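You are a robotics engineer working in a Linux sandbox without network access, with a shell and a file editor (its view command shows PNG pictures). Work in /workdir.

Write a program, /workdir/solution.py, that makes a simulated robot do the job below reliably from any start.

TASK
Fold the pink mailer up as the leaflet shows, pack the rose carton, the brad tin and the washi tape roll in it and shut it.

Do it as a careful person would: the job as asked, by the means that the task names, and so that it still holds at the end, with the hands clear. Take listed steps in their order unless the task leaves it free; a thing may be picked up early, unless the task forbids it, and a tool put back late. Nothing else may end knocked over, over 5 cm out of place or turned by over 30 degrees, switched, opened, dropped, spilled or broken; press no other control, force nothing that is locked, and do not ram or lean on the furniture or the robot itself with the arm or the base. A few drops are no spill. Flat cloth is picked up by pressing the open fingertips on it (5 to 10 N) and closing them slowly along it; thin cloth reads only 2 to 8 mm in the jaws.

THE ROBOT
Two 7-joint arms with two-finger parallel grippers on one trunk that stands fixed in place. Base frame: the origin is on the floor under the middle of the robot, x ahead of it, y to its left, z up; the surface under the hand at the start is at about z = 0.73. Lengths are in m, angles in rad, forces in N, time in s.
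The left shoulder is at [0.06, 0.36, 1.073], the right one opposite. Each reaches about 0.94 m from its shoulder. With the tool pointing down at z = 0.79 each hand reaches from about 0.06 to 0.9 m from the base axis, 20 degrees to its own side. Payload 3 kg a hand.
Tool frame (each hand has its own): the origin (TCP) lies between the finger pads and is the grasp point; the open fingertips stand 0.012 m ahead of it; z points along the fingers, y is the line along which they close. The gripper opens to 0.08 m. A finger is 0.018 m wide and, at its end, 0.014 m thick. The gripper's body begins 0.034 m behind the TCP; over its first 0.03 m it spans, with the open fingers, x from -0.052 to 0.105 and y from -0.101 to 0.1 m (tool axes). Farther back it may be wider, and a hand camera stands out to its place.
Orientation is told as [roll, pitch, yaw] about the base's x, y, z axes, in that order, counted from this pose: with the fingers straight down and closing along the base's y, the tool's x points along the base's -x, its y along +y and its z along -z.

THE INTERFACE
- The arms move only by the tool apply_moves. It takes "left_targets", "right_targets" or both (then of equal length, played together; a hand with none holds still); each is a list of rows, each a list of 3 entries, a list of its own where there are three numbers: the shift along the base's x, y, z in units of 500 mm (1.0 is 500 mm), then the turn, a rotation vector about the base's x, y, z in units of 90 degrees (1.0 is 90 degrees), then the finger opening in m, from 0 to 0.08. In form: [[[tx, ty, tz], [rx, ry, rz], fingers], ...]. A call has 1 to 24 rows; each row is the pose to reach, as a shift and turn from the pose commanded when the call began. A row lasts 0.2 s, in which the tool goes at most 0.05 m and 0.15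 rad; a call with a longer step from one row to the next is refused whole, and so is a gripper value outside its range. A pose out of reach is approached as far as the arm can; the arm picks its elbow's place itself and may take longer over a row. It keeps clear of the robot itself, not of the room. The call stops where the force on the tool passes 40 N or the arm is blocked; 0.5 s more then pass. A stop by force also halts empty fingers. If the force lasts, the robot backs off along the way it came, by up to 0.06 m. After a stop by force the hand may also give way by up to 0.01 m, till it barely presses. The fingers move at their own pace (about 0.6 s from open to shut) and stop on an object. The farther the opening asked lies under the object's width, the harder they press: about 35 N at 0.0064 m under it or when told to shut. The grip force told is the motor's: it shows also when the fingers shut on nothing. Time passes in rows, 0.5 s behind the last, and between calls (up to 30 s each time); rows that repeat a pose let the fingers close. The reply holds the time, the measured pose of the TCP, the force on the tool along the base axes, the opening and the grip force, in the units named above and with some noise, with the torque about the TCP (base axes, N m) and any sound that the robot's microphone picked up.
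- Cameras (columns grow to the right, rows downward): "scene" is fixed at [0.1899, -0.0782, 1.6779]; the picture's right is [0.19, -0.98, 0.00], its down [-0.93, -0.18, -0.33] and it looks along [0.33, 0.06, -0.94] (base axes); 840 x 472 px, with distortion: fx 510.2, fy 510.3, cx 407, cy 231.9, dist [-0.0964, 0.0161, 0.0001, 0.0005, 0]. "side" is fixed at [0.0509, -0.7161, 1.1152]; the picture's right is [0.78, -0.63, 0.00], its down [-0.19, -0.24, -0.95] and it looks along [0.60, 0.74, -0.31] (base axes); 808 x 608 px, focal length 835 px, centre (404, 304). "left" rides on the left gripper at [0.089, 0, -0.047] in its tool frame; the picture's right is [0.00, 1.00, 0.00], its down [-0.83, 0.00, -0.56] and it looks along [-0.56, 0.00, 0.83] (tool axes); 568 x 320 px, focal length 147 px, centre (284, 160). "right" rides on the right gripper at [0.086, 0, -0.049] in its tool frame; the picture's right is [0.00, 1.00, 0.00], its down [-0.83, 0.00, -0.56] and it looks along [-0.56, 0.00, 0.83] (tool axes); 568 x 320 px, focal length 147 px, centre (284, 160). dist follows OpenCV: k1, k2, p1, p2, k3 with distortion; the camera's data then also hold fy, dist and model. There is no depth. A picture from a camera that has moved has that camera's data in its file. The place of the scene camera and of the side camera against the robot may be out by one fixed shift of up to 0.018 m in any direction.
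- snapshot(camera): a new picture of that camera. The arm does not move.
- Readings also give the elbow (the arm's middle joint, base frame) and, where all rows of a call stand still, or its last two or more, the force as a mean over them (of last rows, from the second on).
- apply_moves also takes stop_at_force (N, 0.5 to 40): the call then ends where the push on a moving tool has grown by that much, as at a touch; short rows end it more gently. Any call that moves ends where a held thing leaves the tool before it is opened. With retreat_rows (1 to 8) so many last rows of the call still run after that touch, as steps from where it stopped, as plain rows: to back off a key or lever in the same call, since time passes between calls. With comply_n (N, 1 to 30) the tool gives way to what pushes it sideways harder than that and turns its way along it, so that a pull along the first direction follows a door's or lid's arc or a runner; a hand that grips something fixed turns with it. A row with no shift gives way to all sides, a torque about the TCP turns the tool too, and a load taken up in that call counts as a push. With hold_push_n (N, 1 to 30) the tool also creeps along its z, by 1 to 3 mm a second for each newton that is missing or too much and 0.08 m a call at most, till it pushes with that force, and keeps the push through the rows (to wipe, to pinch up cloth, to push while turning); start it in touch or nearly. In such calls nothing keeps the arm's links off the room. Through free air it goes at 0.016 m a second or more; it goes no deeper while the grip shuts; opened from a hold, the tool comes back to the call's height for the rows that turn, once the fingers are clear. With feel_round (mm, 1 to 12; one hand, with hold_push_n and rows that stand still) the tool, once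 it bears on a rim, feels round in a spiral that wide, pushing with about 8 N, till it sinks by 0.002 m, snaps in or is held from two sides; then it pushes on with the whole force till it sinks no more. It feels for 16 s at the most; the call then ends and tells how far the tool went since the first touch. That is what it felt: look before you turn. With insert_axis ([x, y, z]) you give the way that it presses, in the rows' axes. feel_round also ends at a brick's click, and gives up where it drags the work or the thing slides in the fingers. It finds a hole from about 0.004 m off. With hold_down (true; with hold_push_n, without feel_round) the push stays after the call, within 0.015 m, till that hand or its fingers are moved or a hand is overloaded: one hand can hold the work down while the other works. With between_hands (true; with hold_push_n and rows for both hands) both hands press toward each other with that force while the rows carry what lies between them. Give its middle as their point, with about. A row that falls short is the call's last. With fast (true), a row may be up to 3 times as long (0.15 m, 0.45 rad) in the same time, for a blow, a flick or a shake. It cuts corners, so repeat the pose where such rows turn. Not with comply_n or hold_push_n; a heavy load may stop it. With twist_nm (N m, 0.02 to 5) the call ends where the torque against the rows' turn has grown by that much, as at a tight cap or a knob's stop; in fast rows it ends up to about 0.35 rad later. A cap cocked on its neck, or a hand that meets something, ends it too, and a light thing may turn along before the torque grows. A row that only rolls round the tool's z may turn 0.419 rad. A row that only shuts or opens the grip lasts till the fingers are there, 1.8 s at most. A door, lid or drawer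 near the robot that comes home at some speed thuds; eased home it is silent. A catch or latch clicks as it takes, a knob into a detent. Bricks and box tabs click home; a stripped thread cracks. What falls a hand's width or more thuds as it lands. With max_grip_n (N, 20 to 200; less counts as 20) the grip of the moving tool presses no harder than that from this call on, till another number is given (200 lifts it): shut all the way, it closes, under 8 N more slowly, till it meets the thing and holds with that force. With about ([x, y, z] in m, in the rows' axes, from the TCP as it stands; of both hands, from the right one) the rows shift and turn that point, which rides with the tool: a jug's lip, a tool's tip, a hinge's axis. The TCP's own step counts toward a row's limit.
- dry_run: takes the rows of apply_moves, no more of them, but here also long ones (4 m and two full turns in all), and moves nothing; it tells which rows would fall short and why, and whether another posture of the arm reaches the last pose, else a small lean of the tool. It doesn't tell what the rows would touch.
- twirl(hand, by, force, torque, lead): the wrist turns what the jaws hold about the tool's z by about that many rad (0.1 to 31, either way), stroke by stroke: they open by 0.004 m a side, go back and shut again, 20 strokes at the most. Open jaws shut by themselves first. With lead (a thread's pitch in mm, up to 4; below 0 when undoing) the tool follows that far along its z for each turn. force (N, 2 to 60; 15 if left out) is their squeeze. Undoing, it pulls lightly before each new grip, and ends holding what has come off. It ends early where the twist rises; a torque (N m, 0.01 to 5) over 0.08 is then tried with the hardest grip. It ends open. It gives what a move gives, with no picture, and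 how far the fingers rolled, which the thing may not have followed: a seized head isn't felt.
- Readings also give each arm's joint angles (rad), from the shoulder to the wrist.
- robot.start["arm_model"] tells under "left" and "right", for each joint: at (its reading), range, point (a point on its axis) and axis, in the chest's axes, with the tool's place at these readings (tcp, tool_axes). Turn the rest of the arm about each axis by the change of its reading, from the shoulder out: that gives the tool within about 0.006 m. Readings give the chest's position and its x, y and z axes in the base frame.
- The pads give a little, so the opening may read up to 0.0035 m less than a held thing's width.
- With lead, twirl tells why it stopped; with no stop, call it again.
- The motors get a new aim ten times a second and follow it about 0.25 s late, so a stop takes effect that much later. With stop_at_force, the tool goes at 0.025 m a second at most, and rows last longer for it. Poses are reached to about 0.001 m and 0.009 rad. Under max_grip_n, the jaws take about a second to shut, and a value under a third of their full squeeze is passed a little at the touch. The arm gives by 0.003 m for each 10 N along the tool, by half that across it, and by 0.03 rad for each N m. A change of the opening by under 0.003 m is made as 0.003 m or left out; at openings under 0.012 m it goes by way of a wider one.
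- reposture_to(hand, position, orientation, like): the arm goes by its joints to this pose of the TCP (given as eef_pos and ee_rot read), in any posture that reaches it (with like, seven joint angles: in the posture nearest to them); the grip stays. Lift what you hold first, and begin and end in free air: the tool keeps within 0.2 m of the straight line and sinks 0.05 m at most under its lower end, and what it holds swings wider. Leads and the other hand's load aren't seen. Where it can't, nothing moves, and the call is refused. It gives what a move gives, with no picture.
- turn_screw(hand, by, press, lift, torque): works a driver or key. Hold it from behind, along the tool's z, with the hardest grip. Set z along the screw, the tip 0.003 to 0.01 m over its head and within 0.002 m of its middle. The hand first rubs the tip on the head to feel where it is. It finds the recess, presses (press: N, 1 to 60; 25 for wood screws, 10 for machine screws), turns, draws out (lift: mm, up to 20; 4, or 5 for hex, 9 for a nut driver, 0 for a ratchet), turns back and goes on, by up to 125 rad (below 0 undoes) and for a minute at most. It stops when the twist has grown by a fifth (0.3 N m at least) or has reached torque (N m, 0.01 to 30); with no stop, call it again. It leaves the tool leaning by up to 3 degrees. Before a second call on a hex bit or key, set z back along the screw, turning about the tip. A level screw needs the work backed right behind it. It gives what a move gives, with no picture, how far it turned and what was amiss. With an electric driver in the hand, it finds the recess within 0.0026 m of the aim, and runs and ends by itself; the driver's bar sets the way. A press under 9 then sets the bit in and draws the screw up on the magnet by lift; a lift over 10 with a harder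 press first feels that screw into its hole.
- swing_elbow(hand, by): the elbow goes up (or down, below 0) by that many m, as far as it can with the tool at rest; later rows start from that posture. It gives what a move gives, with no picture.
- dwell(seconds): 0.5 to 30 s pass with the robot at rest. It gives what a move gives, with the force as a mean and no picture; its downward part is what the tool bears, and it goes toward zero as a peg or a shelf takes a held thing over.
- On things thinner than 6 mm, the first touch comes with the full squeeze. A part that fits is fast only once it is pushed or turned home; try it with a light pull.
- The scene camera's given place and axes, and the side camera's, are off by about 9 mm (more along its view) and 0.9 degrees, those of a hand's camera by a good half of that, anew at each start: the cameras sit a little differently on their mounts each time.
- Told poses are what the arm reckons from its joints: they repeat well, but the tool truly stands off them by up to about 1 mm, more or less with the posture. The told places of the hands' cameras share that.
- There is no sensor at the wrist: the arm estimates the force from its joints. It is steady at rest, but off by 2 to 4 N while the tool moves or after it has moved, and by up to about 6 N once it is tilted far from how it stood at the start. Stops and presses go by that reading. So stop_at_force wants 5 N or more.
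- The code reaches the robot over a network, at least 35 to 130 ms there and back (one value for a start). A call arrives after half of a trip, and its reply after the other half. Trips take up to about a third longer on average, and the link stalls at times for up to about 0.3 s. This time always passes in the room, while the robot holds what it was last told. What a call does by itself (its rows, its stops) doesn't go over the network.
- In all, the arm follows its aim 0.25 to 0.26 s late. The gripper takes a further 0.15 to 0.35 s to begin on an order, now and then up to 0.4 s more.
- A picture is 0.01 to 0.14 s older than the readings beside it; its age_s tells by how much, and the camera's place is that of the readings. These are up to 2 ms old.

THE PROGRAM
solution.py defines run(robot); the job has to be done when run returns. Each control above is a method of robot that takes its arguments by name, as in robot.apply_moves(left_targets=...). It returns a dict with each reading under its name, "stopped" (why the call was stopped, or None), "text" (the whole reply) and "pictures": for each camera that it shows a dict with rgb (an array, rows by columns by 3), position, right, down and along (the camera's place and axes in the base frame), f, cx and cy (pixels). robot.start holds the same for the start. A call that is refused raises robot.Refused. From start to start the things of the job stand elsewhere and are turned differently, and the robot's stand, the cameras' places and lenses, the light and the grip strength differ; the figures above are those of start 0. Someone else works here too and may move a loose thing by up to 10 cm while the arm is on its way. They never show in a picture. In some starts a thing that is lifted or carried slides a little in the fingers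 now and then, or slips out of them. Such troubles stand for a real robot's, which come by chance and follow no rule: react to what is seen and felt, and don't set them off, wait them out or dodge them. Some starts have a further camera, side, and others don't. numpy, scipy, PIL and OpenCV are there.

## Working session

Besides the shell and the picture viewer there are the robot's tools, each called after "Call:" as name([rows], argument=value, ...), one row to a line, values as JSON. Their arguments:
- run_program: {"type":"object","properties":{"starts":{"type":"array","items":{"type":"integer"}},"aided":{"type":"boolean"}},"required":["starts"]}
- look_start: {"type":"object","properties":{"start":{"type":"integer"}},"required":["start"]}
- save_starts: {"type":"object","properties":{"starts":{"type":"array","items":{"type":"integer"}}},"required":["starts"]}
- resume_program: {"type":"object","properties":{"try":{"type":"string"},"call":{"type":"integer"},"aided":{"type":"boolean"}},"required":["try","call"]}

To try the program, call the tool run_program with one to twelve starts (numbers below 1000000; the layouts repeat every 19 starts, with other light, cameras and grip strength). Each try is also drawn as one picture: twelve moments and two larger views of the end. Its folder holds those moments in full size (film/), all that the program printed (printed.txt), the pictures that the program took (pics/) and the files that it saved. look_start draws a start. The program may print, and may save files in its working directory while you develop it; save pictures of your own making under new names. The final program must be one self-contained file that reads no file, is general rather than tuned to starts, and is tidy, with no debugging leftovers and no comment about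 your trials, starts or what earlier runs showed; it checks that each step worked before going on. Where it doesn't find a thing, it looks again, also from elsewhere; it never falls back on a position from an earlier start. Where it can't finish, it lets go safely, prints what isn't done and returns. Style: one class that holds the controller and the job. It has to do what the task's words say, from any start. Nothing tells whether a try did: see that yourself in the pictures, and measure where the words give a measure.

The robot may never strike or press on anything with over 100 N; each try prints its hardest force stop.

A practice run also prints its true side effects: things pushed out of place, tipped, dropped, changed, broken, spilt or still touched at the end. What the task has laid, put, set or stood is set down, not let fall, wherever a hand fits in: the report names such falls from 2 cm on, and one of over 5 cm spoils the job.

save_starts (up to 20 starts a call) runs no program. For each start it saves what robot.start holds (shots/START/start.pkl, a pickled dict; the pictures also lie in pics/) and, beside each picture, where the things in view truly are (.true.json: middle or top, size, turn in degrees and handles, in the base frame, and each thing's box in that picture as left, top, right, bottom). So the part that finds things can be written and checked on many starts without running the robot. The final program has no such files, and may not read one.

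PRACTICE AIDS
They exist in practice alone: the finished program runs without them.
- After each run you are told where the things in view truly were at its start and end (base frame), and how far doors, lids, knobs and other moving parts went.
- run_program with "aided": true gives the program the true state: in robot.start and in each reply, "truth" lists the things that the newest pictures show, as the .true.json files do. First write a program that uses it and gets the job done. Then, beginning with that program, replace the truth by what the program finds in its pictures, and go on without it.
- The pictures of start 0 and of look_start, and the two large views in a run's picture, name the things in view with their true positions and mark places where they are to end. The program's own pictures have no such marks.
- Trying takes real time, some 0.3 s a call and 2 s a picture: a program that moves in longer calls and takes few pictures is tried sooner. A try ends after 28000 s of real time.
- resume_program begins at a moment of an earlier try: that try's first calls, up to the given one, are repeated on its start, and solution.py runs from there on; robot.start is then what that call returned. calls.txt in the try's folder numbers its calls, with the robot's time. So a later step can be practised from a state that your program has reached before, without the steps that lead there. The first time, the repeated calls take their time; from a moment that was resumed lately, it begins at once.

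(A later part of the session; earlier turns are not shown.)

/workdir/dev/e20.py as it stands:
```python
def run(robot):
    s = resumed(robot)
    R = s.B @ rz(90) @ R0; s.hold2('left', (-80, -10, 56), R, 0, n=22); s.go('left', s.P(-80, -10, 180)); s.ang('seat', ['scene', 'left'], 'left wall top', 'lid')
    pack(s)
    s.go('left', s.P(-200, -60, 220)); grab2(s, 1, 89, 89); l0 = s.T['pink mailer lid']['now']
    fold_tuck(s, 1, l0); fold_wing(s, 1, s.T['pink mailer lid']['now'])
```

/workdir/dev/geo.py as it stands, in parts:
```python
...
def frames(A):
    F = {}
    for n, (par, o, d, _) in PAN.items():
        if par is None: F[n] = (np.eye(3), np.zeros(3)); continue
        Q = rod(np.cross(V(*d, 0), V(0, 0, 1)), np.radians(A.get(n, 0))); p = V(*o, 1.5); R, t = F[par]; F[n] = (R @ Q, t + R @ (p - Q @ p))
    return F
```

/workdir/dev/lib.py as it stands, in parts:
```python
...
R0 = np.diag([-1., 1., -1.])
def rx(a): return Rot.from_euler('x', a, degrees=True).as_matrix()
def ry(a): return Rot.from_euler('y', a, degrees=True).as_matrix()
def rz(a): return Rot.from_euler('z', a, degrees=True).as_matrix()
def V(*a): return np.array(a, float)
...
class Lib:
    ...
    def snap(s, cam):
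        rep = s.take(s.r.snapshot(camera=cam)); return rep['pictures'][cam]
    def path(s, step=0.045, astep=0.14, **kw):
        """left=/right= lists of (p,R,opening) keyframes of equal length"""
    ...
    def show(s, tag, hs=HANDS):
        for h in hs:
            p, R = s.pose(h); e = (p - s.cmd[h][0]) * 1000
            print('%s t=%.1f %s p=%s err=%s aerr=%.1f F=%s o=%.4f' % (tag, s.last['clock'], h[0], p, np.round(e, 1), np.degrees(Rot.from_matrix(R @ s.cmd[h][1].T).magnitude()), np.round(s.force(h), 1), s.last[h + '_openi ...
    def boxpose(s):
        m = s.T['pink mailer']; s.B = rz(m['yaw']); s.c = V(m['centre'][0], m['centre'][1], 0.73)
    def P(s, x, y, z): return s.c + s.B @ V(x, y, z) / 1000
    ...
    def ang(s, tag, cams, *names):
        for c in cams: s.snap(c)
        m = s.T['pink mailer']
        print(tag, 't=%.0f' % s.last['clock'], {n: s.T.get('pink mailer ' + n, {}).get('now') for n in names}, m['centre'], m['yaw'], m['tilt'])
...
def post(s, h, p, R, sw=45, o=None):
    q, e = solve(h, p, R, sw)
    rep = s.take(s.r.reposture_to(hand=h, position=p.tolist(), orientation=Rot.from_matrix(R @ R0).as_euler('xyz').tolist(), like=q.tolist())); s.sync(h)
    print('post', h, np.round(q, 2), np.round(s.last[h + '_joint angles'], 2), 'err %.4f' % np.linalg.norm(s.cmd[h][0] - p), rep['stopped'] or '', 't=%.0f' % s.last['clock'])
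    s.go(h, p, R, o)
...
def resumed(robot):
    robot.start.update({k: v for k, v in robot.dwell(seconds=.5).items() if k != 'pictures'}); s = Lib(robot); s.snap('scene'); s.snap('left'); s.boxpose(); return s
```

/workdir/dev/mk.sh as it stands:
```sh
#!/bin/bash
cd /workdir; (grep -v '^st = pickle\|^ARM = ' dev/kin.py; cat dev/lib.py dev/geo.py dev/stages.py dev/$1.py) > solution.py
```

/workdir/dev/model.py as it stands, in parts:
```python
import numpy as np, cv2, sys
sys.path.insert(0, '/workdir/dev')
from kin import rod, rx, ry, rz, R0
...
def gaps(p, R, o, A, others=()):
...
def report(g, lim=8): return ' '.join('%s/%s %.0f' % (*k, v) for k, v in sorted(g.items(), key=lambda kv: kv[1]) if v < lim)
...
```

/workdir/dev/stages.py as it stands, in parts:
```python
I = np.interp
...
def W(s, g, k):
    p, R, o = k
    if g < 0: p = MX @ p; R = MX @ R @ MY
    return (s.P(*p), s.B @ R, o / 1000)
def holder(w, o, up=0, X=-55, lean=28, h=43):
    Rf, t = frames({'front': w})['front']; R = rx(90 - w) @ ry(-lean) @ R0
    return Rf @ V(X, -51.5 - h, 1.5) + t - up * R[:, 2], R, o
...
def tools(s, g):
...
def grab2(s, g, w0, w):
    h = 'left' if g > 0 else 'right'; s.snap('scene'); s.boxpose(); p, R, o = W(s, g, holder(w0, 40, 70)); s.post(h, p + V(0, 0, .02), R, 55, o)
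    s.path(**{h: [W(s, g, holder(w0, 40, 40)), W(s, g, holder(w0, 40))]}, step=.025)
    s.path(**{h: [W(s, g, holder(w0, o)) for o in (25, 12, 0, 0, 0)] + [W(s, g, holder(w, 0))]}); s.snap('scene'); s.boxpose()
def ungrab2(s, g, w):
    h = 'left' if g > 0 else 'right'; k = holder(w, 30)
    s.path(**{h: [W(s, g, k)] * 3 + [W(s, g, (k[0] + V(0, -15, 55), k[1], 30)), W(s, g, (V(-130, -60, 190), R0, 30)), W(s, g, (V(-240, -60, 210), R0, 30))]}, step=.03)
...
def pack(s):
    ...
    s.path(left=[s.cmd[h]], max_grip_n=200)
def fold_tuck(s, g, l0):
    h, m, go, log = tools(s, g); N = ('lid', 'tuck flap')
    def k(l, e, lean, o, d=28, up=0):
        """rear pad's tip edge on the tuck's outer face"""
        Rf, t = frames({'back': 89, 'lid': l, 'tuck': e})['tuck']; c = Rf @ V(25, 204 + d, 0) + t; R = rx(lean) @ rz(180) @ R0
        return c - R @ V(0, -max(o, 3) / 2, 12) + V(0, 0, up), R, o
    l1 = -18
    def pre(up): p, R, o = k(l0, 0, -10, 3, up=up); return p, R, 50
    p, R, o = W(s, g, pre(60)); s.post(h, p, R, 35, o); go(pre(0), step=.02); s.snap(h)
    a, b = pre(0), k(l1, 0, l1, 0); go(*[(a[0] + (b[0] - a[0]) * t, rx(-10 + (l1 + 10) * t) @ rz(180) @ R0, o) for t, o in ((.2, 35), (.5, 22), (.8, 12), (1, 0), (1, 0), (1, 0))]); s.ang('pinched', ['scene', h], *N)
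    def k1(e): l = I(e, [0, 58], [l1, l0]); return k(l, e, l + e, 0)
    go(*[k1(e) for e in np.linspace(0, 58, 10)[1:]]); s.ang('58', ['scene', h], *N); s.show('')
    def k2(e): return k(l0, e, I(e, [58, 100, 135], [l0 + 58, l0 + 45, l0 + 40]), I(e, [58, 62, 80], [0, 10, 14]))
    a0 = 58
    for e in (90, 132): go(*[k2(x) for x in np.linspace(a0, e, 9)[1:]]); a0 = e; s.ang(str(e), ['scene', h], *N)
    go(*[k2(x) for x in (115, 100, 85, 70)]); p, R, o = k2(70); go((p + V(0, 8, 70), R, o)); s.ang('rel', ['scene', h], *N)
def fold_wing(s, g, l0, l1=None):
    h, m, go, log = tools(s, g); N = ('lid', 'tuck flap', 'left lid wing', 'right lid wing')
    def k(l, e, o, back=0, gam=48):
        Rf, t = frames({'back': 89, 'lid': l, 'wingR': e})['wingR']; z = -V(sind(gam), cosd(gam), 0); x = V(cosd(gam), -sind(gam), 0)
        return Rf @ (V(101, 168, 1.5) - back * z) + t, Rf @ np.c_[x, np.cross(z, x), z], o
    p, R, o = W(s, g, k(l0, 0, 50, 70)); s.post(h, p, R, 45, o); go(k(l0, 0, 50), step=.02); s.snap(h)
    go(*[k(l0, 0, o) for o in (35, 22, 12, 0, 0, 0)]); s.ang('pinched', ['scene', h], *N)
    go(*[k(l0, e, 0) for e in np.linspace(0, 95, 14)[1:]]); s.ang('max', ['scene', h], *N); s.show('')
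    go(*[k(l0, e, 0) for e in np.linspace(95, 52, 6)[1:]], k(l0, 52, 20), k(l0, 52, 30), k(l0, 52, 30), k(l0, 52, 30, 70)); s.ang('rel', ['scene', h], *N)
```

View /workdir/runs/034_start13/film.png

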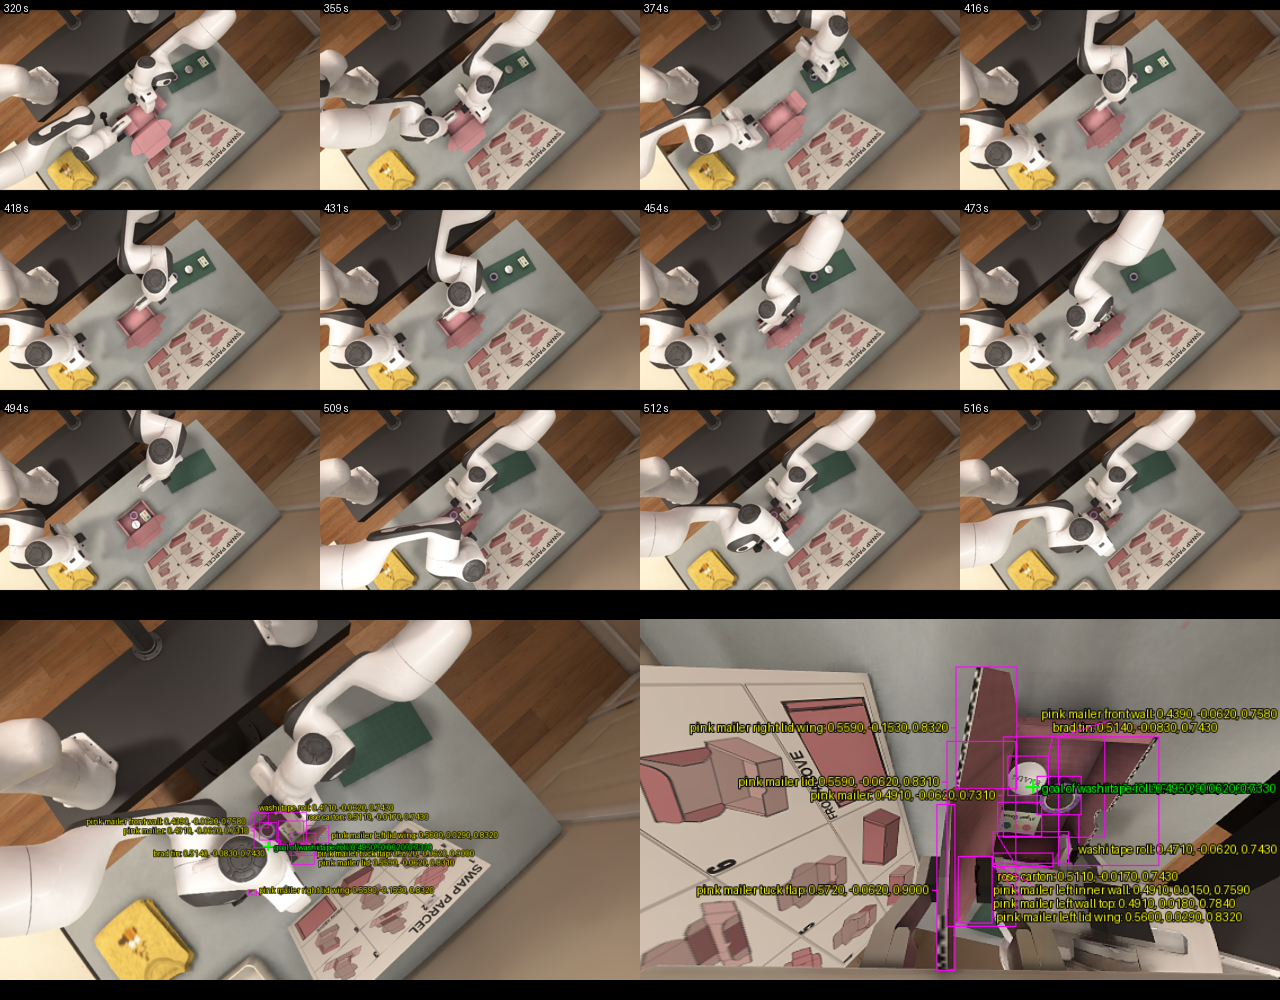

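```bash
cd /workdir && head -c 2500 runs/034_start13/printed.txt; ls runs/034_start13/pics | grep png; cat runs/034_start13/calls.txt | tail -80 | cut -c1-100
```

```text
hold left 7.0 [-2.1 -1.6 18.1] [ 1.6 -0.2  8. ]
seat t=430 {'left wall top': 92.5, 'lid': -31.2} [0.492, -0.061, 0.731] -90.0 0
{'name': 'rose carton', 'centre': [0.489, 0.405, 0.746], 'size': [0.054, 0.04, 0.021], 'yaw': -5.0, 'tilt': 0, 'foot_top_z': [0.736, 0.757]}
post left [-1.58  0.46  1.27  2.65 -1.08  0.43  0.55] [-1.56  0.42  1.25  2.66 -1.02  0.4   0.52] err 0.0009  t=434
grip 0.0382 17.0
set t=447.0 l p=[ 0.5035 -0.0387  0.7568] err=[ 0.2 -0.7 -0.3] aerr=0.4 F=[0.1 1.3 0.1] o=0.0377
rose carton [-43.  21.  13.] 0.0 [0.492, -0.061, 0.731]
{'name': 'brad tin', 'centre': [0.471, 0.317, 0.746], 'size': [0.044, 0.044, 0.02], 'yaw': -11.0, 'tilt': 0, 'foot_top_z': [0.736, 0.756]}
post left [-1.41  0.45  1.32  2.67 -1.15  0.46  0.93] [-1.39  0.41  1.3   2.68 -1.1   0.42  0.89] err 0.0006  t=458
grip 0.043 18.5
set t=470.7 l p=[ 0.5143 -0.0831  0.7567] err=[-0.  -0.1 -0.4] aerr=0.3 F=[-0.7 -0.3 -1.1] o=0.0430
brad tin [22. 24. 13.] -11.0 [0.493, -0.062, 0.731]
{'name': 'washi tape roll', 'centre': [0.45, 0.229, 0.746], 'size': [0.044, 0.044, 0.02], 'yaw': -6.0, 'tilt': 0, 'foot_top_z': [0.736, 0.756]}
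post left [-1.14  0.45  1.32  2.63 -0.88  0.58  0.94] [-1.13  0.41  1.31  2.63 -0.83  0.55  0.92] err 0.0006  t=476
grip 0.0432 18.0
set t=488.1 l p=[ 0.473  -0.0615  0.7575] err=[ 0.  -0.5  0.3] aerr=0.3 F=[0.  1.9 0.2] o=0.0432
washi tape roll [ -0. -20.  13.] -6.0 [0.493, -0.062, 0.731]
post left [-0.8   1.03  1.22  2.42 -1.37  0.46 -0.14] [-0.78  0.99  1.2   2.43 -1.33  0.43 -0.15] err 0.0005  t=496
post right [-0.43  0.7   1.06  1.74 -0.54  1.24 -0.78] [-0.43  0.7   1.05  1.74 -0.54  1.23 -0.78] err 0.0004  t=504
pinched t=509 {'lid': -19.6, 'tuck flap': 1.5} [0.492, -0.062, 0.732] -90.0 0
58 t=512 {'lid': -30.8, 'tuck flap': 56.4} [0.492, -0.062, 0.732] -90.0 0
 t=511.5 l p=[ 0.4406 -0.0077  0.7739] err=[-0.1 -0.7 -0.6] aerr=0.4 F=[ 2.2  0.6 -1.6] o=0.0029
 t=511.5 r p=[ 0.5813 -0.087   0.9049] err=[-0.1 -0.   1.1] aerr=0.7 F=[-0.6  2.8  3.2] o=0.0029
90 t=514 {'lid': -17.9, 'tuck flap': 27.8} [0.491, -0.062, 0.732] -90.0 0
   SHORT
       []
    t=516.4 r p=[ 0.5678 -0.0868  0.8893] err=[ 6.1  0.2 13.6] aerr=1.4 F=[10.7 -1.3 30.7] o=0.0156
[[-0.454, 0.532, 0.956, 2.173, -0.855, 0.661, -0.48]]
Traceback (most recent call last):
  File "s406_right.png
408_scene.png
409_left.png
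421_scene.png
422_left.png
423_scene.png
437_left.png
438_scene.png
448_left.png
449_scene.png
459_left.png
462_scene.png
467_scene.png
471_right.png
473_scene.png
474_right.png
476_scene.png
477_right.png
479_scene.png
480_right.png
352 411.9 s snapshot
353 412.7 s apply_moves
354 416.3 s apply_moves
355 416.4 s snapshot
356 416.5 s snapshot
357 416.6 s snapshot
358 417.7 s dwell
359 417.8 s snapshot
360 417.9 s snapshot
361 419.5 s apply_moves
362 420.9 s apply_moves
363 422.1 s apply_moves
364 423.1 s apply_moves
365 424.1 s apply_moves
366 425.1 s apply_moves
367 426.1 s apply_moves
368 427.1 s apply_moves
369 428.1 s apply_moves
370 429.1 s apply_moves
371 430.5 s apply_moves
372 430.6 s snapshot
373 430.7 s snapshot
374 430.9 s snapshot
375 434.1 s reposture_to
376 435.4 s apply_moves
377 436.4 s apply_moves
378 437.9 s apply_moves
379 439.9 s apply_moves
380 441.4 s apply_moves
381 445.6 s apply_moves
382 447.0 s apply_moves
383 449.6 s apply_moves
384 451.6 s apply_moves
385 453.6 s apply_moves
386 454.9 s apply_moves
387 455.1 s snapshot
388 455.1 s snapshot
389 458.1 s reposture_to
390 459.4 s apply_moves
391 460.4 s apply_moves
392 461.8 s apply_moves
393 463.8 s apply_moves
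394 465.2 s apply_moves
395 469.2 s apply_moves
396 470.7 s apply_moves
397 473.3 s apply_moves
398 473.4 s snapshot
399 473.5 s snapshot
400 476.2 s reposture_to
401 477.5 s apply_moves
402 478.5 s apply_moves
403 479.9 s apply_moves
404 482.1 s apply_moves
405 483.5 s apply_moves
406 486.7 s apply_moves
407 488.1 s apply_moves
408 491.0 s apply_moves
409 491.1 s snapshot
410 491.9 s apply_moves
411 493.8 s apply_moves
412 493.9 s snapshot
413 496.3 s reposture_to
414 497.6 s apply_moves
415 499.0 s apply_moves
416 501.2 s apply_moves
417 501.3 s snapshot
418 504.3 s reposture_to
419 505.6 s apply_moves
420 507.0 s apply_moves
421 507.1 s snapshot
422 508.9 s apply_moves
423 509.0 s snapshot
424 509.1 s snapshot
425 511.5 s apply_moves
426 511.6 s snapshot
427 511.7 s snapshot
428 514.0 s apply_moves
429 514.0 s snapshot
430 514.2 s snapshot
431 516.4 s apply_moves
```

```bash
cd /workdir
python3 -c "
import cv2,numpy as np
d='runs/034_start13/pics/'
im=[cv2.imread(d+n) for n in ('471_right.png','474_right.png','477_right.png','480_right.png')]
cv2.imwrite('v/a.png',np.vstack([np.hstack(im[:2]),np.hstack(im[2:])]))"; ls runs/034_start13/ runs/034_start13/film; ls start0/pics
```

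```text
runs/034_start13/:
calls.txt
film
film.png
pics
printed.txt
solution.py

runs/034_start13/film:
00_320s.png
01_355s.png
02_374s.png
03_416s.png
04_418s.png
05_431s.png
06_454s.png
07_473s.png
08_494s.png
09_509s.png
10_512s.png
11_516s.png
000_left.json
000_left.png
000_right.json
000_right.png
000_scene.json
000_scene.png
000_side.json
000_side.png
```

View /workdir/v/a.png

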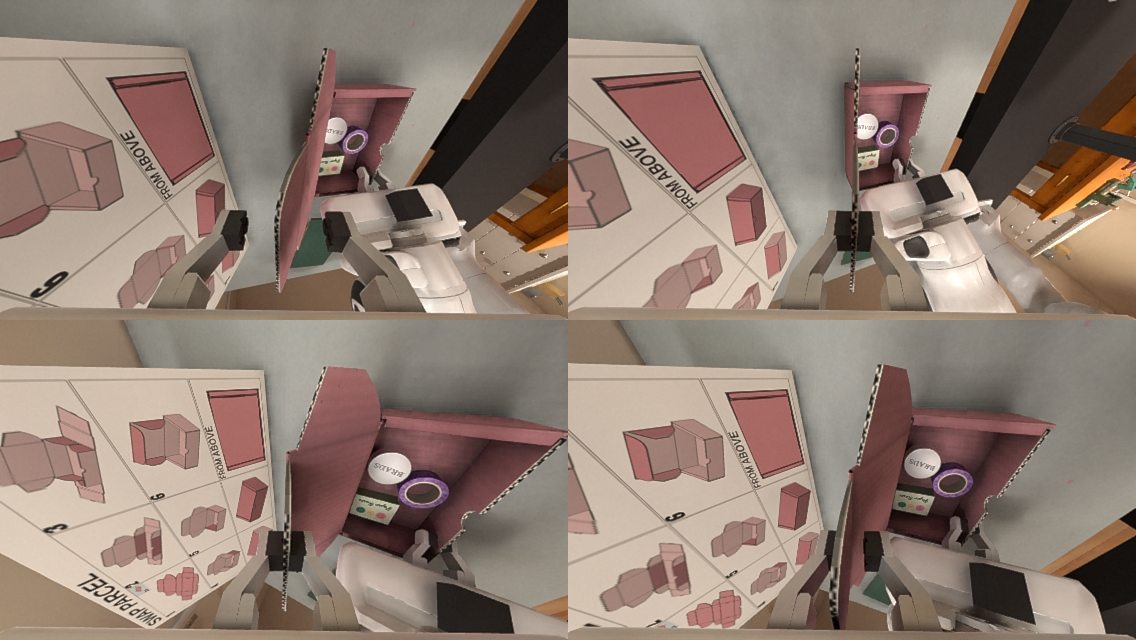

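```bash
cd /workdir
python3 - <<'E'
s=open('dev/stages.py').read()
a=s.index('def fold_tuck'); b=s.index('def fold_wing')
new='''def fold_tuck(s, g, l0):
    h, m, go, log = tools(s, g); N = ('lid', 'tuck flap', 'left lid wing', 'right lid wing')
    def k(l, e, lean, o, d=28, up=0):
        """rear pad's tip edge on the tuck's outer face"""
        Rf, t = frames({'back': 89, 'lid': l, 'tuck': e})['tuck']; c = Rf @ V(25, 204 + d, 0) + t; R = rx(lean) @ rz(180) @ R0
        return c - R @ V(0, -max(o, 3) / 2, 12) + V(0, 0, up), R, o
    l1 = -18
    def pre(up): p, R, o = k(l0, 0, -10, 3, up=up); return p, R, 50
    p, R, o = W(s, g, pre(60)); s.post(h, p, R, 35, o); go(pre(0), step=.02); s.snap(h)
    a, b = pre(0), k(l1, 0, l1, 0); go(*[(a[0] + (b[0] - a[0]) * t, rx(-10 + (l1 + 10) * t) @ rz(180) @ R0, o) for t, o in ((.2, 35), (.5, 22), (.8, 12), (1, 0), (1, 0), (1, 0))]); s.ang('pinched', ['scene', h], *N)
    def k1(e): l = I(e, [0, 40, 90], [l1, -40, -58]); return k(l, e, l + e, 0)
    go(*[k1(e) for e in np.linspace(0, 90, 14)[1:]]); s.ang('90', ['scene', h], *N); s.show('')
    def k2(e): return k(I(e, [90, 140], [-58, -35]), e, I(e, [90, 140], [32, 22]), I(e, [90, 93, 110], [0, 12, 26]))
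    a0 = 90
    for e in (115, 140): go(*[k2(x) for x in np.linspace(a0, e, 9)[1:]]); a0 = e; s.ang(str(e), ['scene', h], *N)
    go(*[k(-35, x, 22, 26) for x in (125, 110, 95, 80, 65)]); p, R, o = k(-35, 65, 22, 26); go((p + V(0, -10, 70), R, o)); s.ang('rel', ['scene', h], *N)
'''
open('dev/stages.py','w').write(s[:a]+new+s[b:])
open('dev/e21.py','w').write('''def run(robot):
    s = resumed(robot)
    grab2(s, 1, 89, 89); fold_wing(s, 1, s.T['pink mailer lid']['now'] + 8)
    s.go('right', s.P(240, -20, 230), s.B @ rz(180) @ R0); ungrab2(s, 1, 89)
    grab2(s, -1, 89, 89); fold_wing(s, -1, s.T['pink mailer lid']['now'] + 8)
    fold_tuck(s, -1, s.T['pink mailer lid']['now'])
''')
E
dev/mk.sh e21
```

```text
(no output)
```

Call:
resume_program(try="034_start13", call=411, aided=true)

```text
start 13: the program crashed; ended at 565 s after 57 calls; force stops 0; side effects: swap box front is still touched; swap box flap is still touched; swap box right dust is still touched; picture: runs/035_start13/film.png
truly, at the start (base frame, m): pink mailer middle [0.475, -0.059, 0.731], turned -173.0 degrees; rose carton middle [0.489, 0.405, 0.746], turned -5.0 degrees; pink mailer inside top [0.476, -0.063, 0.733], turned -173.0 degrees; brad tin middle [0.471, 0.317, 0.746], turned -11.0 degrees; washi tape roll middle [0.454, 0.229, 0.746], turned -11.0 degrees; small project board middle [0.471, 0.317, 0.733], turned -11.0 degrees; pink mailer right outer wall middle [0.366, -0.072, 0.731], turned to -0.0 degrees (shut 90.0, open 0.0); pink mailer right front ear middle [0.365, 0.005, 0.731], turned to -0.0 degrees (shut 90.0, open 0.0); pink mailer right wall top middle [0.336, -0.076, 0.731], turned to -0.0 degrees (shut 90.0, open 0.0); pink mailer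 front wall middle [0.466, 0.018, 0.731], turned to 0.0 degrees (shut 90.0, open 0.0); pink mailer right back ear middle [0.383, -0.147, 0.731], turned to 0.0 degrees (shut 90.0, open 0.0); pink mailer right inner wall middle [0.307, -0.079, 0.731], turned to -0.0 degrees (shut 90.0, open 0.0); pink mailer back wall middle [0.484, -0.137, 0.731], turned to -0.0 degrees (shut 90.0, open 0.0); pink mailer left outer wall middle [0.584, -0.046, 0.731], turned to -0.0 degrees (shut 90.0, open 0.0); pink mailer left front ear middle [0.568, 0.029, 0.731], turned to -0.0 degrees (shut 90.0, open 0.0); pink mailer right lid wing middle [0.403, -0.224, 0.731], turned to 0.0 degrees (shut 90.0, open 0.0)
truly, at the end (base frame, m): pink mailer middle [0.489, -0.063, 0.731], turned -90.0 degrees; rose carton middle [0.508, -0.018, 0.743], turned 0.0 degrees; pink mailer inside top [0.493, -0.063, 0.733], turned -90.0 degrees; brad tin middle [0.511, -0.084, 0.743], turned -11.0 degrees; washi tape roll middle [0.468, -0.063, 0.743], turned -6.0 degrees; pink mailer tuck flap middle [0.573, -0.063, 0.896], turned to 44.7 degrees (shut 90.0, open 0.0); pink mailer lid middle [0.56, -0.063, 0.83], turned to -26.6 degrees (shut 90.0, open 0.0); pink mailer front wall middle [0.437, -0.063, 0.758], turned to 89.9 degrees (shut 90.0, open 0.0); pink mailer right inner wall middle [0.489, -0.139, 0.759], turned to 89.6 degrees (shut 90.0, open 0.0); pink mailer right wall top middle [0.489, -0.143, 0.785], turned to 89.6 degrees (shut 90.0, open 0.0); pink mailer right outer wall middle [0.489, -0.146, 0.758], turned to 89.5 degrees (shut 90.0, open 0.0); pink mailer left lid wing middle [0.547, 0.022, 0.836], turned to 47.3 degrees (shut 90.0, open 0.0); pink mailer back wall middle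 [0.539, -0.063, 0.758], turned to 91.5 degrees (shut 90.0, open 0.0); pink mailer right lid wing middle [0.552, -0.152, 0.834], turned to 28.2 degrees (shut 90.0, open 0.0); pink mailer left wall top middle [0.488, 0.017, 0.784], turned to 92.5 degrees (shut 90.0, open 0.0); pink mailer left inner wall middle [0.488, 0.013, 0.759], turned to 86.7 degrees (shut 90.0, open 0.0)
truly, parts that move: pink mailer right outer wall turns from 90 (shut) to 0 (open) degrees: -0 at the start, -0 to 89.5 on the way, 89.5 at the end; pink mailer right front ear turns from 90 (shut) to 0 (open) degrees: -0 at the start, -0 to 89.4 on the way, 89.4 at the end; pink mailer right wall top turns from 90 (shut) to 0 (open) degrees: -0 at the start, -0 to 89.6 on the way, 89.6 at the end; pink mailer front wall turns from 90 (shut) to 0 (open) degrees: 0 at the start, 0 to 89.9 on the way, 89.9 at the end; pink mailer right back ear turns from 90 (shut) to 0 (open) degrees: 0 at the start, 0 to 89.4 on the way, 89.4 at the end; pink mailer right inner wall turns from 90 (shut) to 0 (open) degrees: -0 at the start, -0 to 89.6 on the way, 89.6 at the end; pink mailer back wall turns from 90 (shut) to 0 (open) degrees: -0 at the start, -0 to 91.5 on the way, 91.5 at the end; pink mailer left outer wall turns from 90 (shut) to 0 (open) degrees: -0 at the start, -0 to 90.5 on the way, 89.5 at the end
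.5, 'right lid wing': 47.2} [0.491, -0.062, 0.732] -90.0 0
post right [-1.22  0.99  1.27  2.62 -1.25  0.47 -0.48] [-1.21  0.96  1.27  2.63 -1.22  0.44 -0.5 ] err 0.0003  t=528
post left [-0.72  0.93  1.07  2.02  0.17  0.77 -1.31] [-0.72  0.93  1.08  2.02  0.17  0.76 -1.31] err 0.0004  t=536
pinched t=541 {'lid': -25.3, 'tuck flap': 1.2, 'left lid wing': 0.1, 'right lid wing': 37.4} [0.49, -0.063, 0.732] -90.0 0
max t=544 {'lid': -26.3, 'tuck flap': 1.2, 'left lid wing': 95.4, 'right lid wing': 37.4} [0.489, -0.063, 0.732] -90.0 0
 t=544.5 l p=[0.5438 0.0063 0.8551] err=[ 0.4 -0.2  0.9] aerr=0.4 F=[0.3 1.8 1.2] o=0.0029
 t=544.5 r p=[ 0.4378 -0.1179  0.7748] err=[-0.9 -0.9  0.3] aerr=0.4 F=[ 0.3 -1.1  0.5] o=0.0029
rel t=549 {'lid': -26.3, 'tuck flap': 1.2, 'left lid wing': 47.4, 'right lid wing': 31.6} [0.49, -0.062, 0.732] -90.0 0
post left [-0.07  0.79  0.92  1.48 -0.5   1.3  -0.67] [-0.07  0.79  0.92  1.48 -0.51  1.31 -0.67] err 0.0006  t=552
pinched t=556 {'lid': -20.4, 'tuck flap': 2.0, 'left lid wing': 47.4, 'right lid wing': 27.3} [0.49, -0.063, 0.732] -90.0 0
90 t=560 {'lid': -56.1, 'tuck flap': 89.5, 'left lid wing': 47.4, 'right lid wing': 35.9} [0.49, -0.063, 0.732] -90.0 0
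 t=559.9 l p=[ 0.6067 -0.038   0.8721] err=[-0.3 -0.   2.3] aerr=0.6 F=[2.5 3.7 2.4] o=0.0029
 t=559.9 r p=[ 0.4382 -0.1176  0.7745] err=[-0.5 -0.6  0. ] aerr=0.4 F=[-0.3  0.9 -0.1] o=0.0029
115 t=563 {'lid': -33.4, 'tuck flap': 51.5, 'left lid wing': 47.3, 'right lid wing': 33.2} [0.489, -0.063, 0.731] -90.0 0
   SHORT
       []
    t=565.4 l p=[ 0.564  -0.0377  0.8818] err=[ 7.1  0.3 15.9] aerr=2.4 F=[14.2  0.8 28.9] o=0.0319
[[0.098, 0.548, 0.609, 2.009, -1.136, 0.581, -0.033]]
Traceback (most recent call last):
  File "solution.py", line 423, in run
    fold_tuck(s, -1, s.T['pink mailer lid']['now'])
    ~~~~~~~~~^^^^^^^^^^^^^^^^^^^^^^^^^^^^^^^^^^^^^^
  File "solution.py", line 407, in fold_tuck
    for e in (115, 140): go(*[k2(x) for x in np.linspace(a0, e, 9)[1:]]); a0 = e; s.ang(str(e), ['scene', h], *N)
                         ~~^^^^^^^^^^^^^^^^^^^^^^^^^^^^^^^^^^^^^^^^^^^^^
  File "solution.py", line 309, in go
    rep = s.path(**{h: [W(s, g, x) for x in k]}, **kw)
  File "solution.py", line 123, in path
    raise SystemError('short')
SystemError: short
```

```bash
cd /workdir && head -c 2000 runs/035_start13/printed.txt; ls runs/035_start13/pics | grep png | tr '\n' ' '; cat runs/035_start13/calls.txt | tail -60 | tr '\n' ';'
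```

```text
post left [-0.8   1.03  1.22  2.42 -1.37  0.46 -0.14] [-0.78  0.98  1.2   2.43 -1.34  0.42 -0.15] err 0.0005  t=498
post right [-0.98  0.92  1.1   2.05  0.09  0.93 -1.39] [-0.98  0.91  1.09  2.05  0.1   0.94 -1.4 ] err 0.0002  t=505
pinched t=511 {'lid': -24.6, 'tuck flap': 1.2, 'left lid wing': -1.5, 'right lid wing': -0.2} [0.492, -0.062, 0.732] -90.0 0
max t=514 {'lid': -26.0, 'tuck flap': 1.2, 'left lid wing': -1.5, 'right lid wing': 94.8} [0.491, -0.062, 0.732] -90.0 0
 t=514.5 l p=[ 0.4408 -0.007   0.7742] err=[ 0.1  0.  -0.3] aerr=0.4 F=[ 3.   0.7 -0.4] o=0.0029
 t=514.5 r p=[ 0.545  -0.1311  0.8558] err=[-0.2  0.4  1.6] aerr=0.3 F=[-0.2 -1.3  2.2] o=0.0029
rel t=518 {'lid': -26.0, 'tuck flap': 1.2, 'left lid wing': -1.5, 'right lid wing': 47.2} [0.491, -0.062, 0.732] -90.0 0
post right [-1.22  0.99  1.27  2.62 -1.25  0.47 -0.48] [-1.21  0.96  1.27  2.63 -1.22  0.44 -0.5 ] err 0.0003  t=528
post left [-0.72  0.93  1.07  2.02  0.17  0.77 -1.31] [-0.72  0.93  1.08  2.02  0.17  0.76 -1.31] err 0.0004  t=536
pinched t=541 {'lid': -25.3, 'tuck flap': 1.2, 'left lid wing': 0.1, 'right lid wing': 37.4} [0.49, -0.063, 0.732] -90.0 0
max t=544 {'lid': -26.3, 'tuck flap': 1.2, 'left lid wing': 95.4, 'right lid wing': 37.4} [0.489, -0.063, 0.732] -90.0 0
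 t=544.5 l p=[0.5438 0.0063 0.8551] err=[ 0.4 -0.2  0.9] aerr=0.4 F=[0.3 1.8 1.2] o=0.0029
 t=544.5 r p=[ 0.4378 -0.1179  0.7748] err=[-0.9 -0.9  0.3] aerr=0.4 F=[ 0.3 -1.1  0.5] o=0.0029
rel t=549 {'lid': -26.3, 'tuck flap': 1.2, 'left lid wing': 47.4, 'right lid wing': 31.6} [0.49, -0.062, 0.732] -90.0 0
post left [-0.07  0.79  0.92  1.48 -0.5   1.3  -0.67] [-0.07  0.79  0.92  1.48 -0.51  1.31 -0.67] err 0.0006  t=552
pinched t=556 {'lid': -20.4, 'tuck flap': 2.0, 'left lid wing': 47.4, 'right lid wing': 27.3} [0.49, -0.063, 0.732] -90.0 0
90 t=560 {'lid': -56.1, 'tuck flap': 89.5, 'left lid wing': 47.4, 'right lid wing': 35.9} [0.49, -0.063, 0.732] -90.0 0
 t=559.9 l p=[ 0.6067 -0.038   0.8721] err=[-0.3 -0.   2.3] a467_scene.png 468_left.png 469_scene.png 474_scene.png 478_right.png 480_scene.png 481_right.png 483_scene.png 484_right.png 486_scene.png 487_right.png 490_scene.png 495_scene.png 499_left.png 501_scene.png 502_left.png 504_scene.png 505_left.png 507_scene.png 508_left.png 512_left.png 514_scene.png 515_left.png 517_scene.png 518_left.png 520_scene.png 521_left.png 409 491.1 s snapshot;410 491.9 s apply_moves;411 493.8 s apply_moves;412 494.9 s dwell;413 495.0 s snapshot;414 495.1 s snapshot;415 495.2 s snapshot;416 497.6 s reposture_to;417 498.9 s apply_moves;418 500.4 s apply_moves;419 502.6 s apply_moves;420 502.7 s snapshot;421 505.2 s reposture_to;422 506.5 s apply_moves;423 507.9 s apply_moves;424 508.0 s snapshot;425 510.8 s apply_moves;426 510.9 s snapshot;427 511.0 s snapshot;428 514.5 s apply_moves;429 514.6 s snapshot;430 514.7 s snapshot;431 518.5 s apply_moves;432 518.6 s snapshot;433 518.7 s snapshot;434 521.1 s apply_moves;435 525.5 s apply_moves;436 525.6 s snapshot;437 527.7 s reposture_to;438 529.0 s apply_moves;439 530.6 s apply_moves;440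 532.8 s apply_moves;441 532.9 s snapshot;442 536.3 s reposture_to;443 537.6 s apply_moves;444 539.0 s apply_moves;445 539.1 s snapshot;446 541.1 s apply_moves;447 541.2 s snapshot;448 541.3 s snapshot;449 544.5 s apply_moves;450 544.6 s snapshot;451 544.7 s snapshot;452 548.9 s apply_moves;453 549.0 s snapshot;454 549.1 s snapshot;455 551.7 s reposture_to;456 553.0 s apply_moves;457 554.6 s apply_moves;458 554.7 s snapshot;459 556.5 s apply_moves;460 556.6 s snapshot;461 556.7 s snapshot;462 559.9 s apply_moves;463 560.0 s snapshot;464 560.2 s snapshot;465 562.9 s apply_moves;466 563.0 s snapshot;467 563.2 s snapshot;468 565.4 s apply_moves;
```

View /workdir/runs/035_start13/film.png

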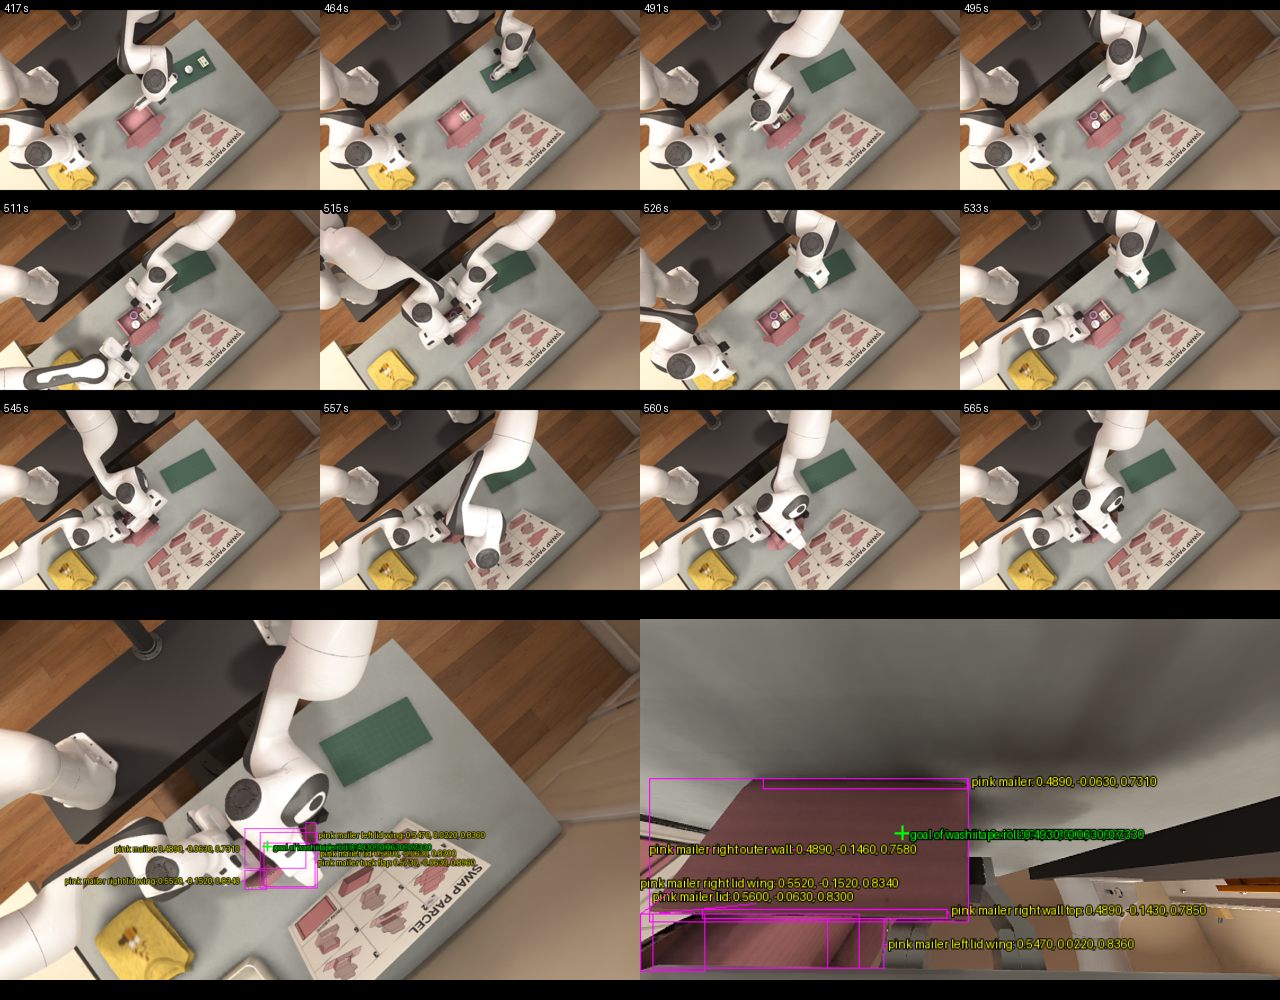

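```bash
cd /workdir
python3 - <<'E'
s=open('dev/stages.py').read()
a=s.index("    def k2(e): return k(I(e, [90, 140]"); b=s.index('def fold_wing')
new='''    def k2(e, o=0): l = I(e, [50, 90], [-30, -58]); return k(l, e, l + e, 0)[:2] + (o,)
    p, R, o = k2(50); go(*[k2(e) for e in (80, 70, 60, 50)], k2(50, 20), k2(50, 30), k2(50, 30), (p - 60 * R[:, 2], R, 30)); s.ang('rel', ['scene', h], *N)
'''
s=s[:a]+new+s[b:]+'''def sideholder(o, up=0, lean=25): R = rx(lean) @ rz(90) @ R0; return V(-79.8, -22, 45) - up * R[:, 2], R, o
def grab3(s, g):
    h = 'left' if g > 0 else 'right'; s.snap('scene'); s.boxpose(); p, R, o = W(s, g, sideholder(36, 80)); s.post(h, p, R, 30, o)
    s.path(**{h: [W(s, g, sideholder(36))] + [W(s, g, sideholder(o)) for o in (25, 16, 0, 0, 0)]}, step=.025); s.snap('scene'); s.boxpose(); s.show('held', [h])
def ungrab3(s, g):
    h = 'left' if g > 0 else 'right'; k = sideholder(36, 80)
    s.path(**{h: [W(s, g, sideholder(36))] * 3 + [W(s, g, k), W(s, g, (k[0] + V(-130, 0, 60), k[1], 36))]}, step=.03)
def lower_lid(s, l0):
    s.snap('scene'); s.boxpose(); N = ('lid', 'tuck flap', 'left lid wing', 'right lid wing'); R = ry(35) @ rz(-20) @ rz(180) @ R0
    def k(l, e, d, off=0):
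        Rf, t = frames({'back': 90, 'lid': l, 'wingR': e})['wingR']; c = Rf @ V(72 + 24, 104.4 + d, -off) + t
        return c - R @ V(-8, 13, 12), R, 0
    def both(ks, **kw): return s.path(right=[W(s, 1, x) for x in ks], left=[W(s, -1, x) for x in ks], **kw)
    for h, g in (('right', 1), ('left', -1)): p, Q, o = W(s, g, k(l0, 45, 76, 60)); s.post(h, p + V(0, 0, .03), Q, 40, 0)
    both([k(l0, 45, 76, 15), k(l0, 45, 76, 2)], step=.02); s.ang('near', ['scene', 'left', 'right'], *N)
    both([k(l0, e, I(e, [60, 96], [76, 73])) for e in np.linspace(45, 96, 10)[1:]]); s.ang('in', ['scene', 'left', 'right'], *N); s.show(''); a = l0
    for b in (5, 35, 60): both([k(l, 96, I(l, [l0, 5], [73, 66])) for l in np.linspace(a, b, 9)[1:]]); a = b; s.ang(str(b), ['scene', 'left', 'right'], *N); s.show('')
    p, Q, o = k(60, 96, 66); both([(p + V(12, 0, 2), Q, 0), (p + V(110, 0, 90), Q, 0)], step=.02); s.ang('rel', ['scene', 'left', 'right'], *N)
'''
open('dev/stages.py','w').write(s)
open('dev/e22.py','w').write('''def run(robot):
    s = resumed(robot); L = lambda: s.T['pink mailer lid']['now']
    grab3(s, 1); fold_wing(s, 1, L() + 8)
    s.go('right', s.P(240, -20, 230), s.B @ rz(180) @ R0); ungrab3(s, 1)
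    grab3(s, -1); fold_wing(s, -1, L() + 8)
    fold_tuck(s, -1, L()); s.go('left', s.P(-220, 40, 260), s.B @ R0); ungrab3(s, -1)
    lower_lid(s, L())
''')
E
python3 - <<'E'
import sys; sys.path.insert(0,'/workdir/dev')
from model import *
R = ry(35) @ rz(-20) @ rz(180) @ R0
print(R.round(2))
for l,e in ((-30,45),(-30,70),(-30,96),(5,96),(35,96),(60,96)):
    A={'back':90,'lid':l,'wingR':e,'wingL':e,'tuck':48,'front':90,'outerR':90,'topR':90,'innerR':90,'outerL':90,'topL':90,'innerL':90,'fearR':90,'bearR':90,'fearL':90,'bearL':90}
    Rf,t=frames(A)['wingR']; c=Rf@V(96,104.4+70,0)+t
    print(l,e,(Rf[:,2]@R).round(2), report(gaps(c-R@V(-8,13,12),R,0,A),12))
E
```

```text
[[ 0.77 -0.28 -0.57]
 [-0.34 -0.94  0.  ]
 [-0.54  0.2  -0.82]]
-30 45 [-0.53  0.84  0.12] f+/wingR -1 f-/wingR 10
-30 70 [-0.71  0.58  0.4 ] f+/wingR -1 f-/wingR 7
-30 96 [-0.77  0.18  0.61] f+/wingR -0 f-/wingR 2 f-/lid 4 f+/lid 11
5 96 [-0.81  0.18  0.56] f+/wingR -0 f-/wingR 2 f-/lid 4 f+/lid 10
35 96 [-0.83  0.21  0.52] f+/wingR -0 f-/wingR 2 f-/lid 7 f+/lid 11
60 96 [-0.83  0.25  0.5 ] f+/wingR -1 f-/wingR 3 f+/outerR 3 f-/outerR 3 f+/topR 3 f-/topR 3 f+/fearR 7 f+/innerR 7 f-/innerR 7 f+/lid 10 f-/lid 12
```

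```bash
cd /workdir && sed -i 's/R = ry(35) @ rz(-20) @ rz(180) @ R0/R = ry(35) @ rz(-28) @ rz(180) @ R0/' dev/stages.py && dev/mk.sh e22
```

```text
(no output)
```

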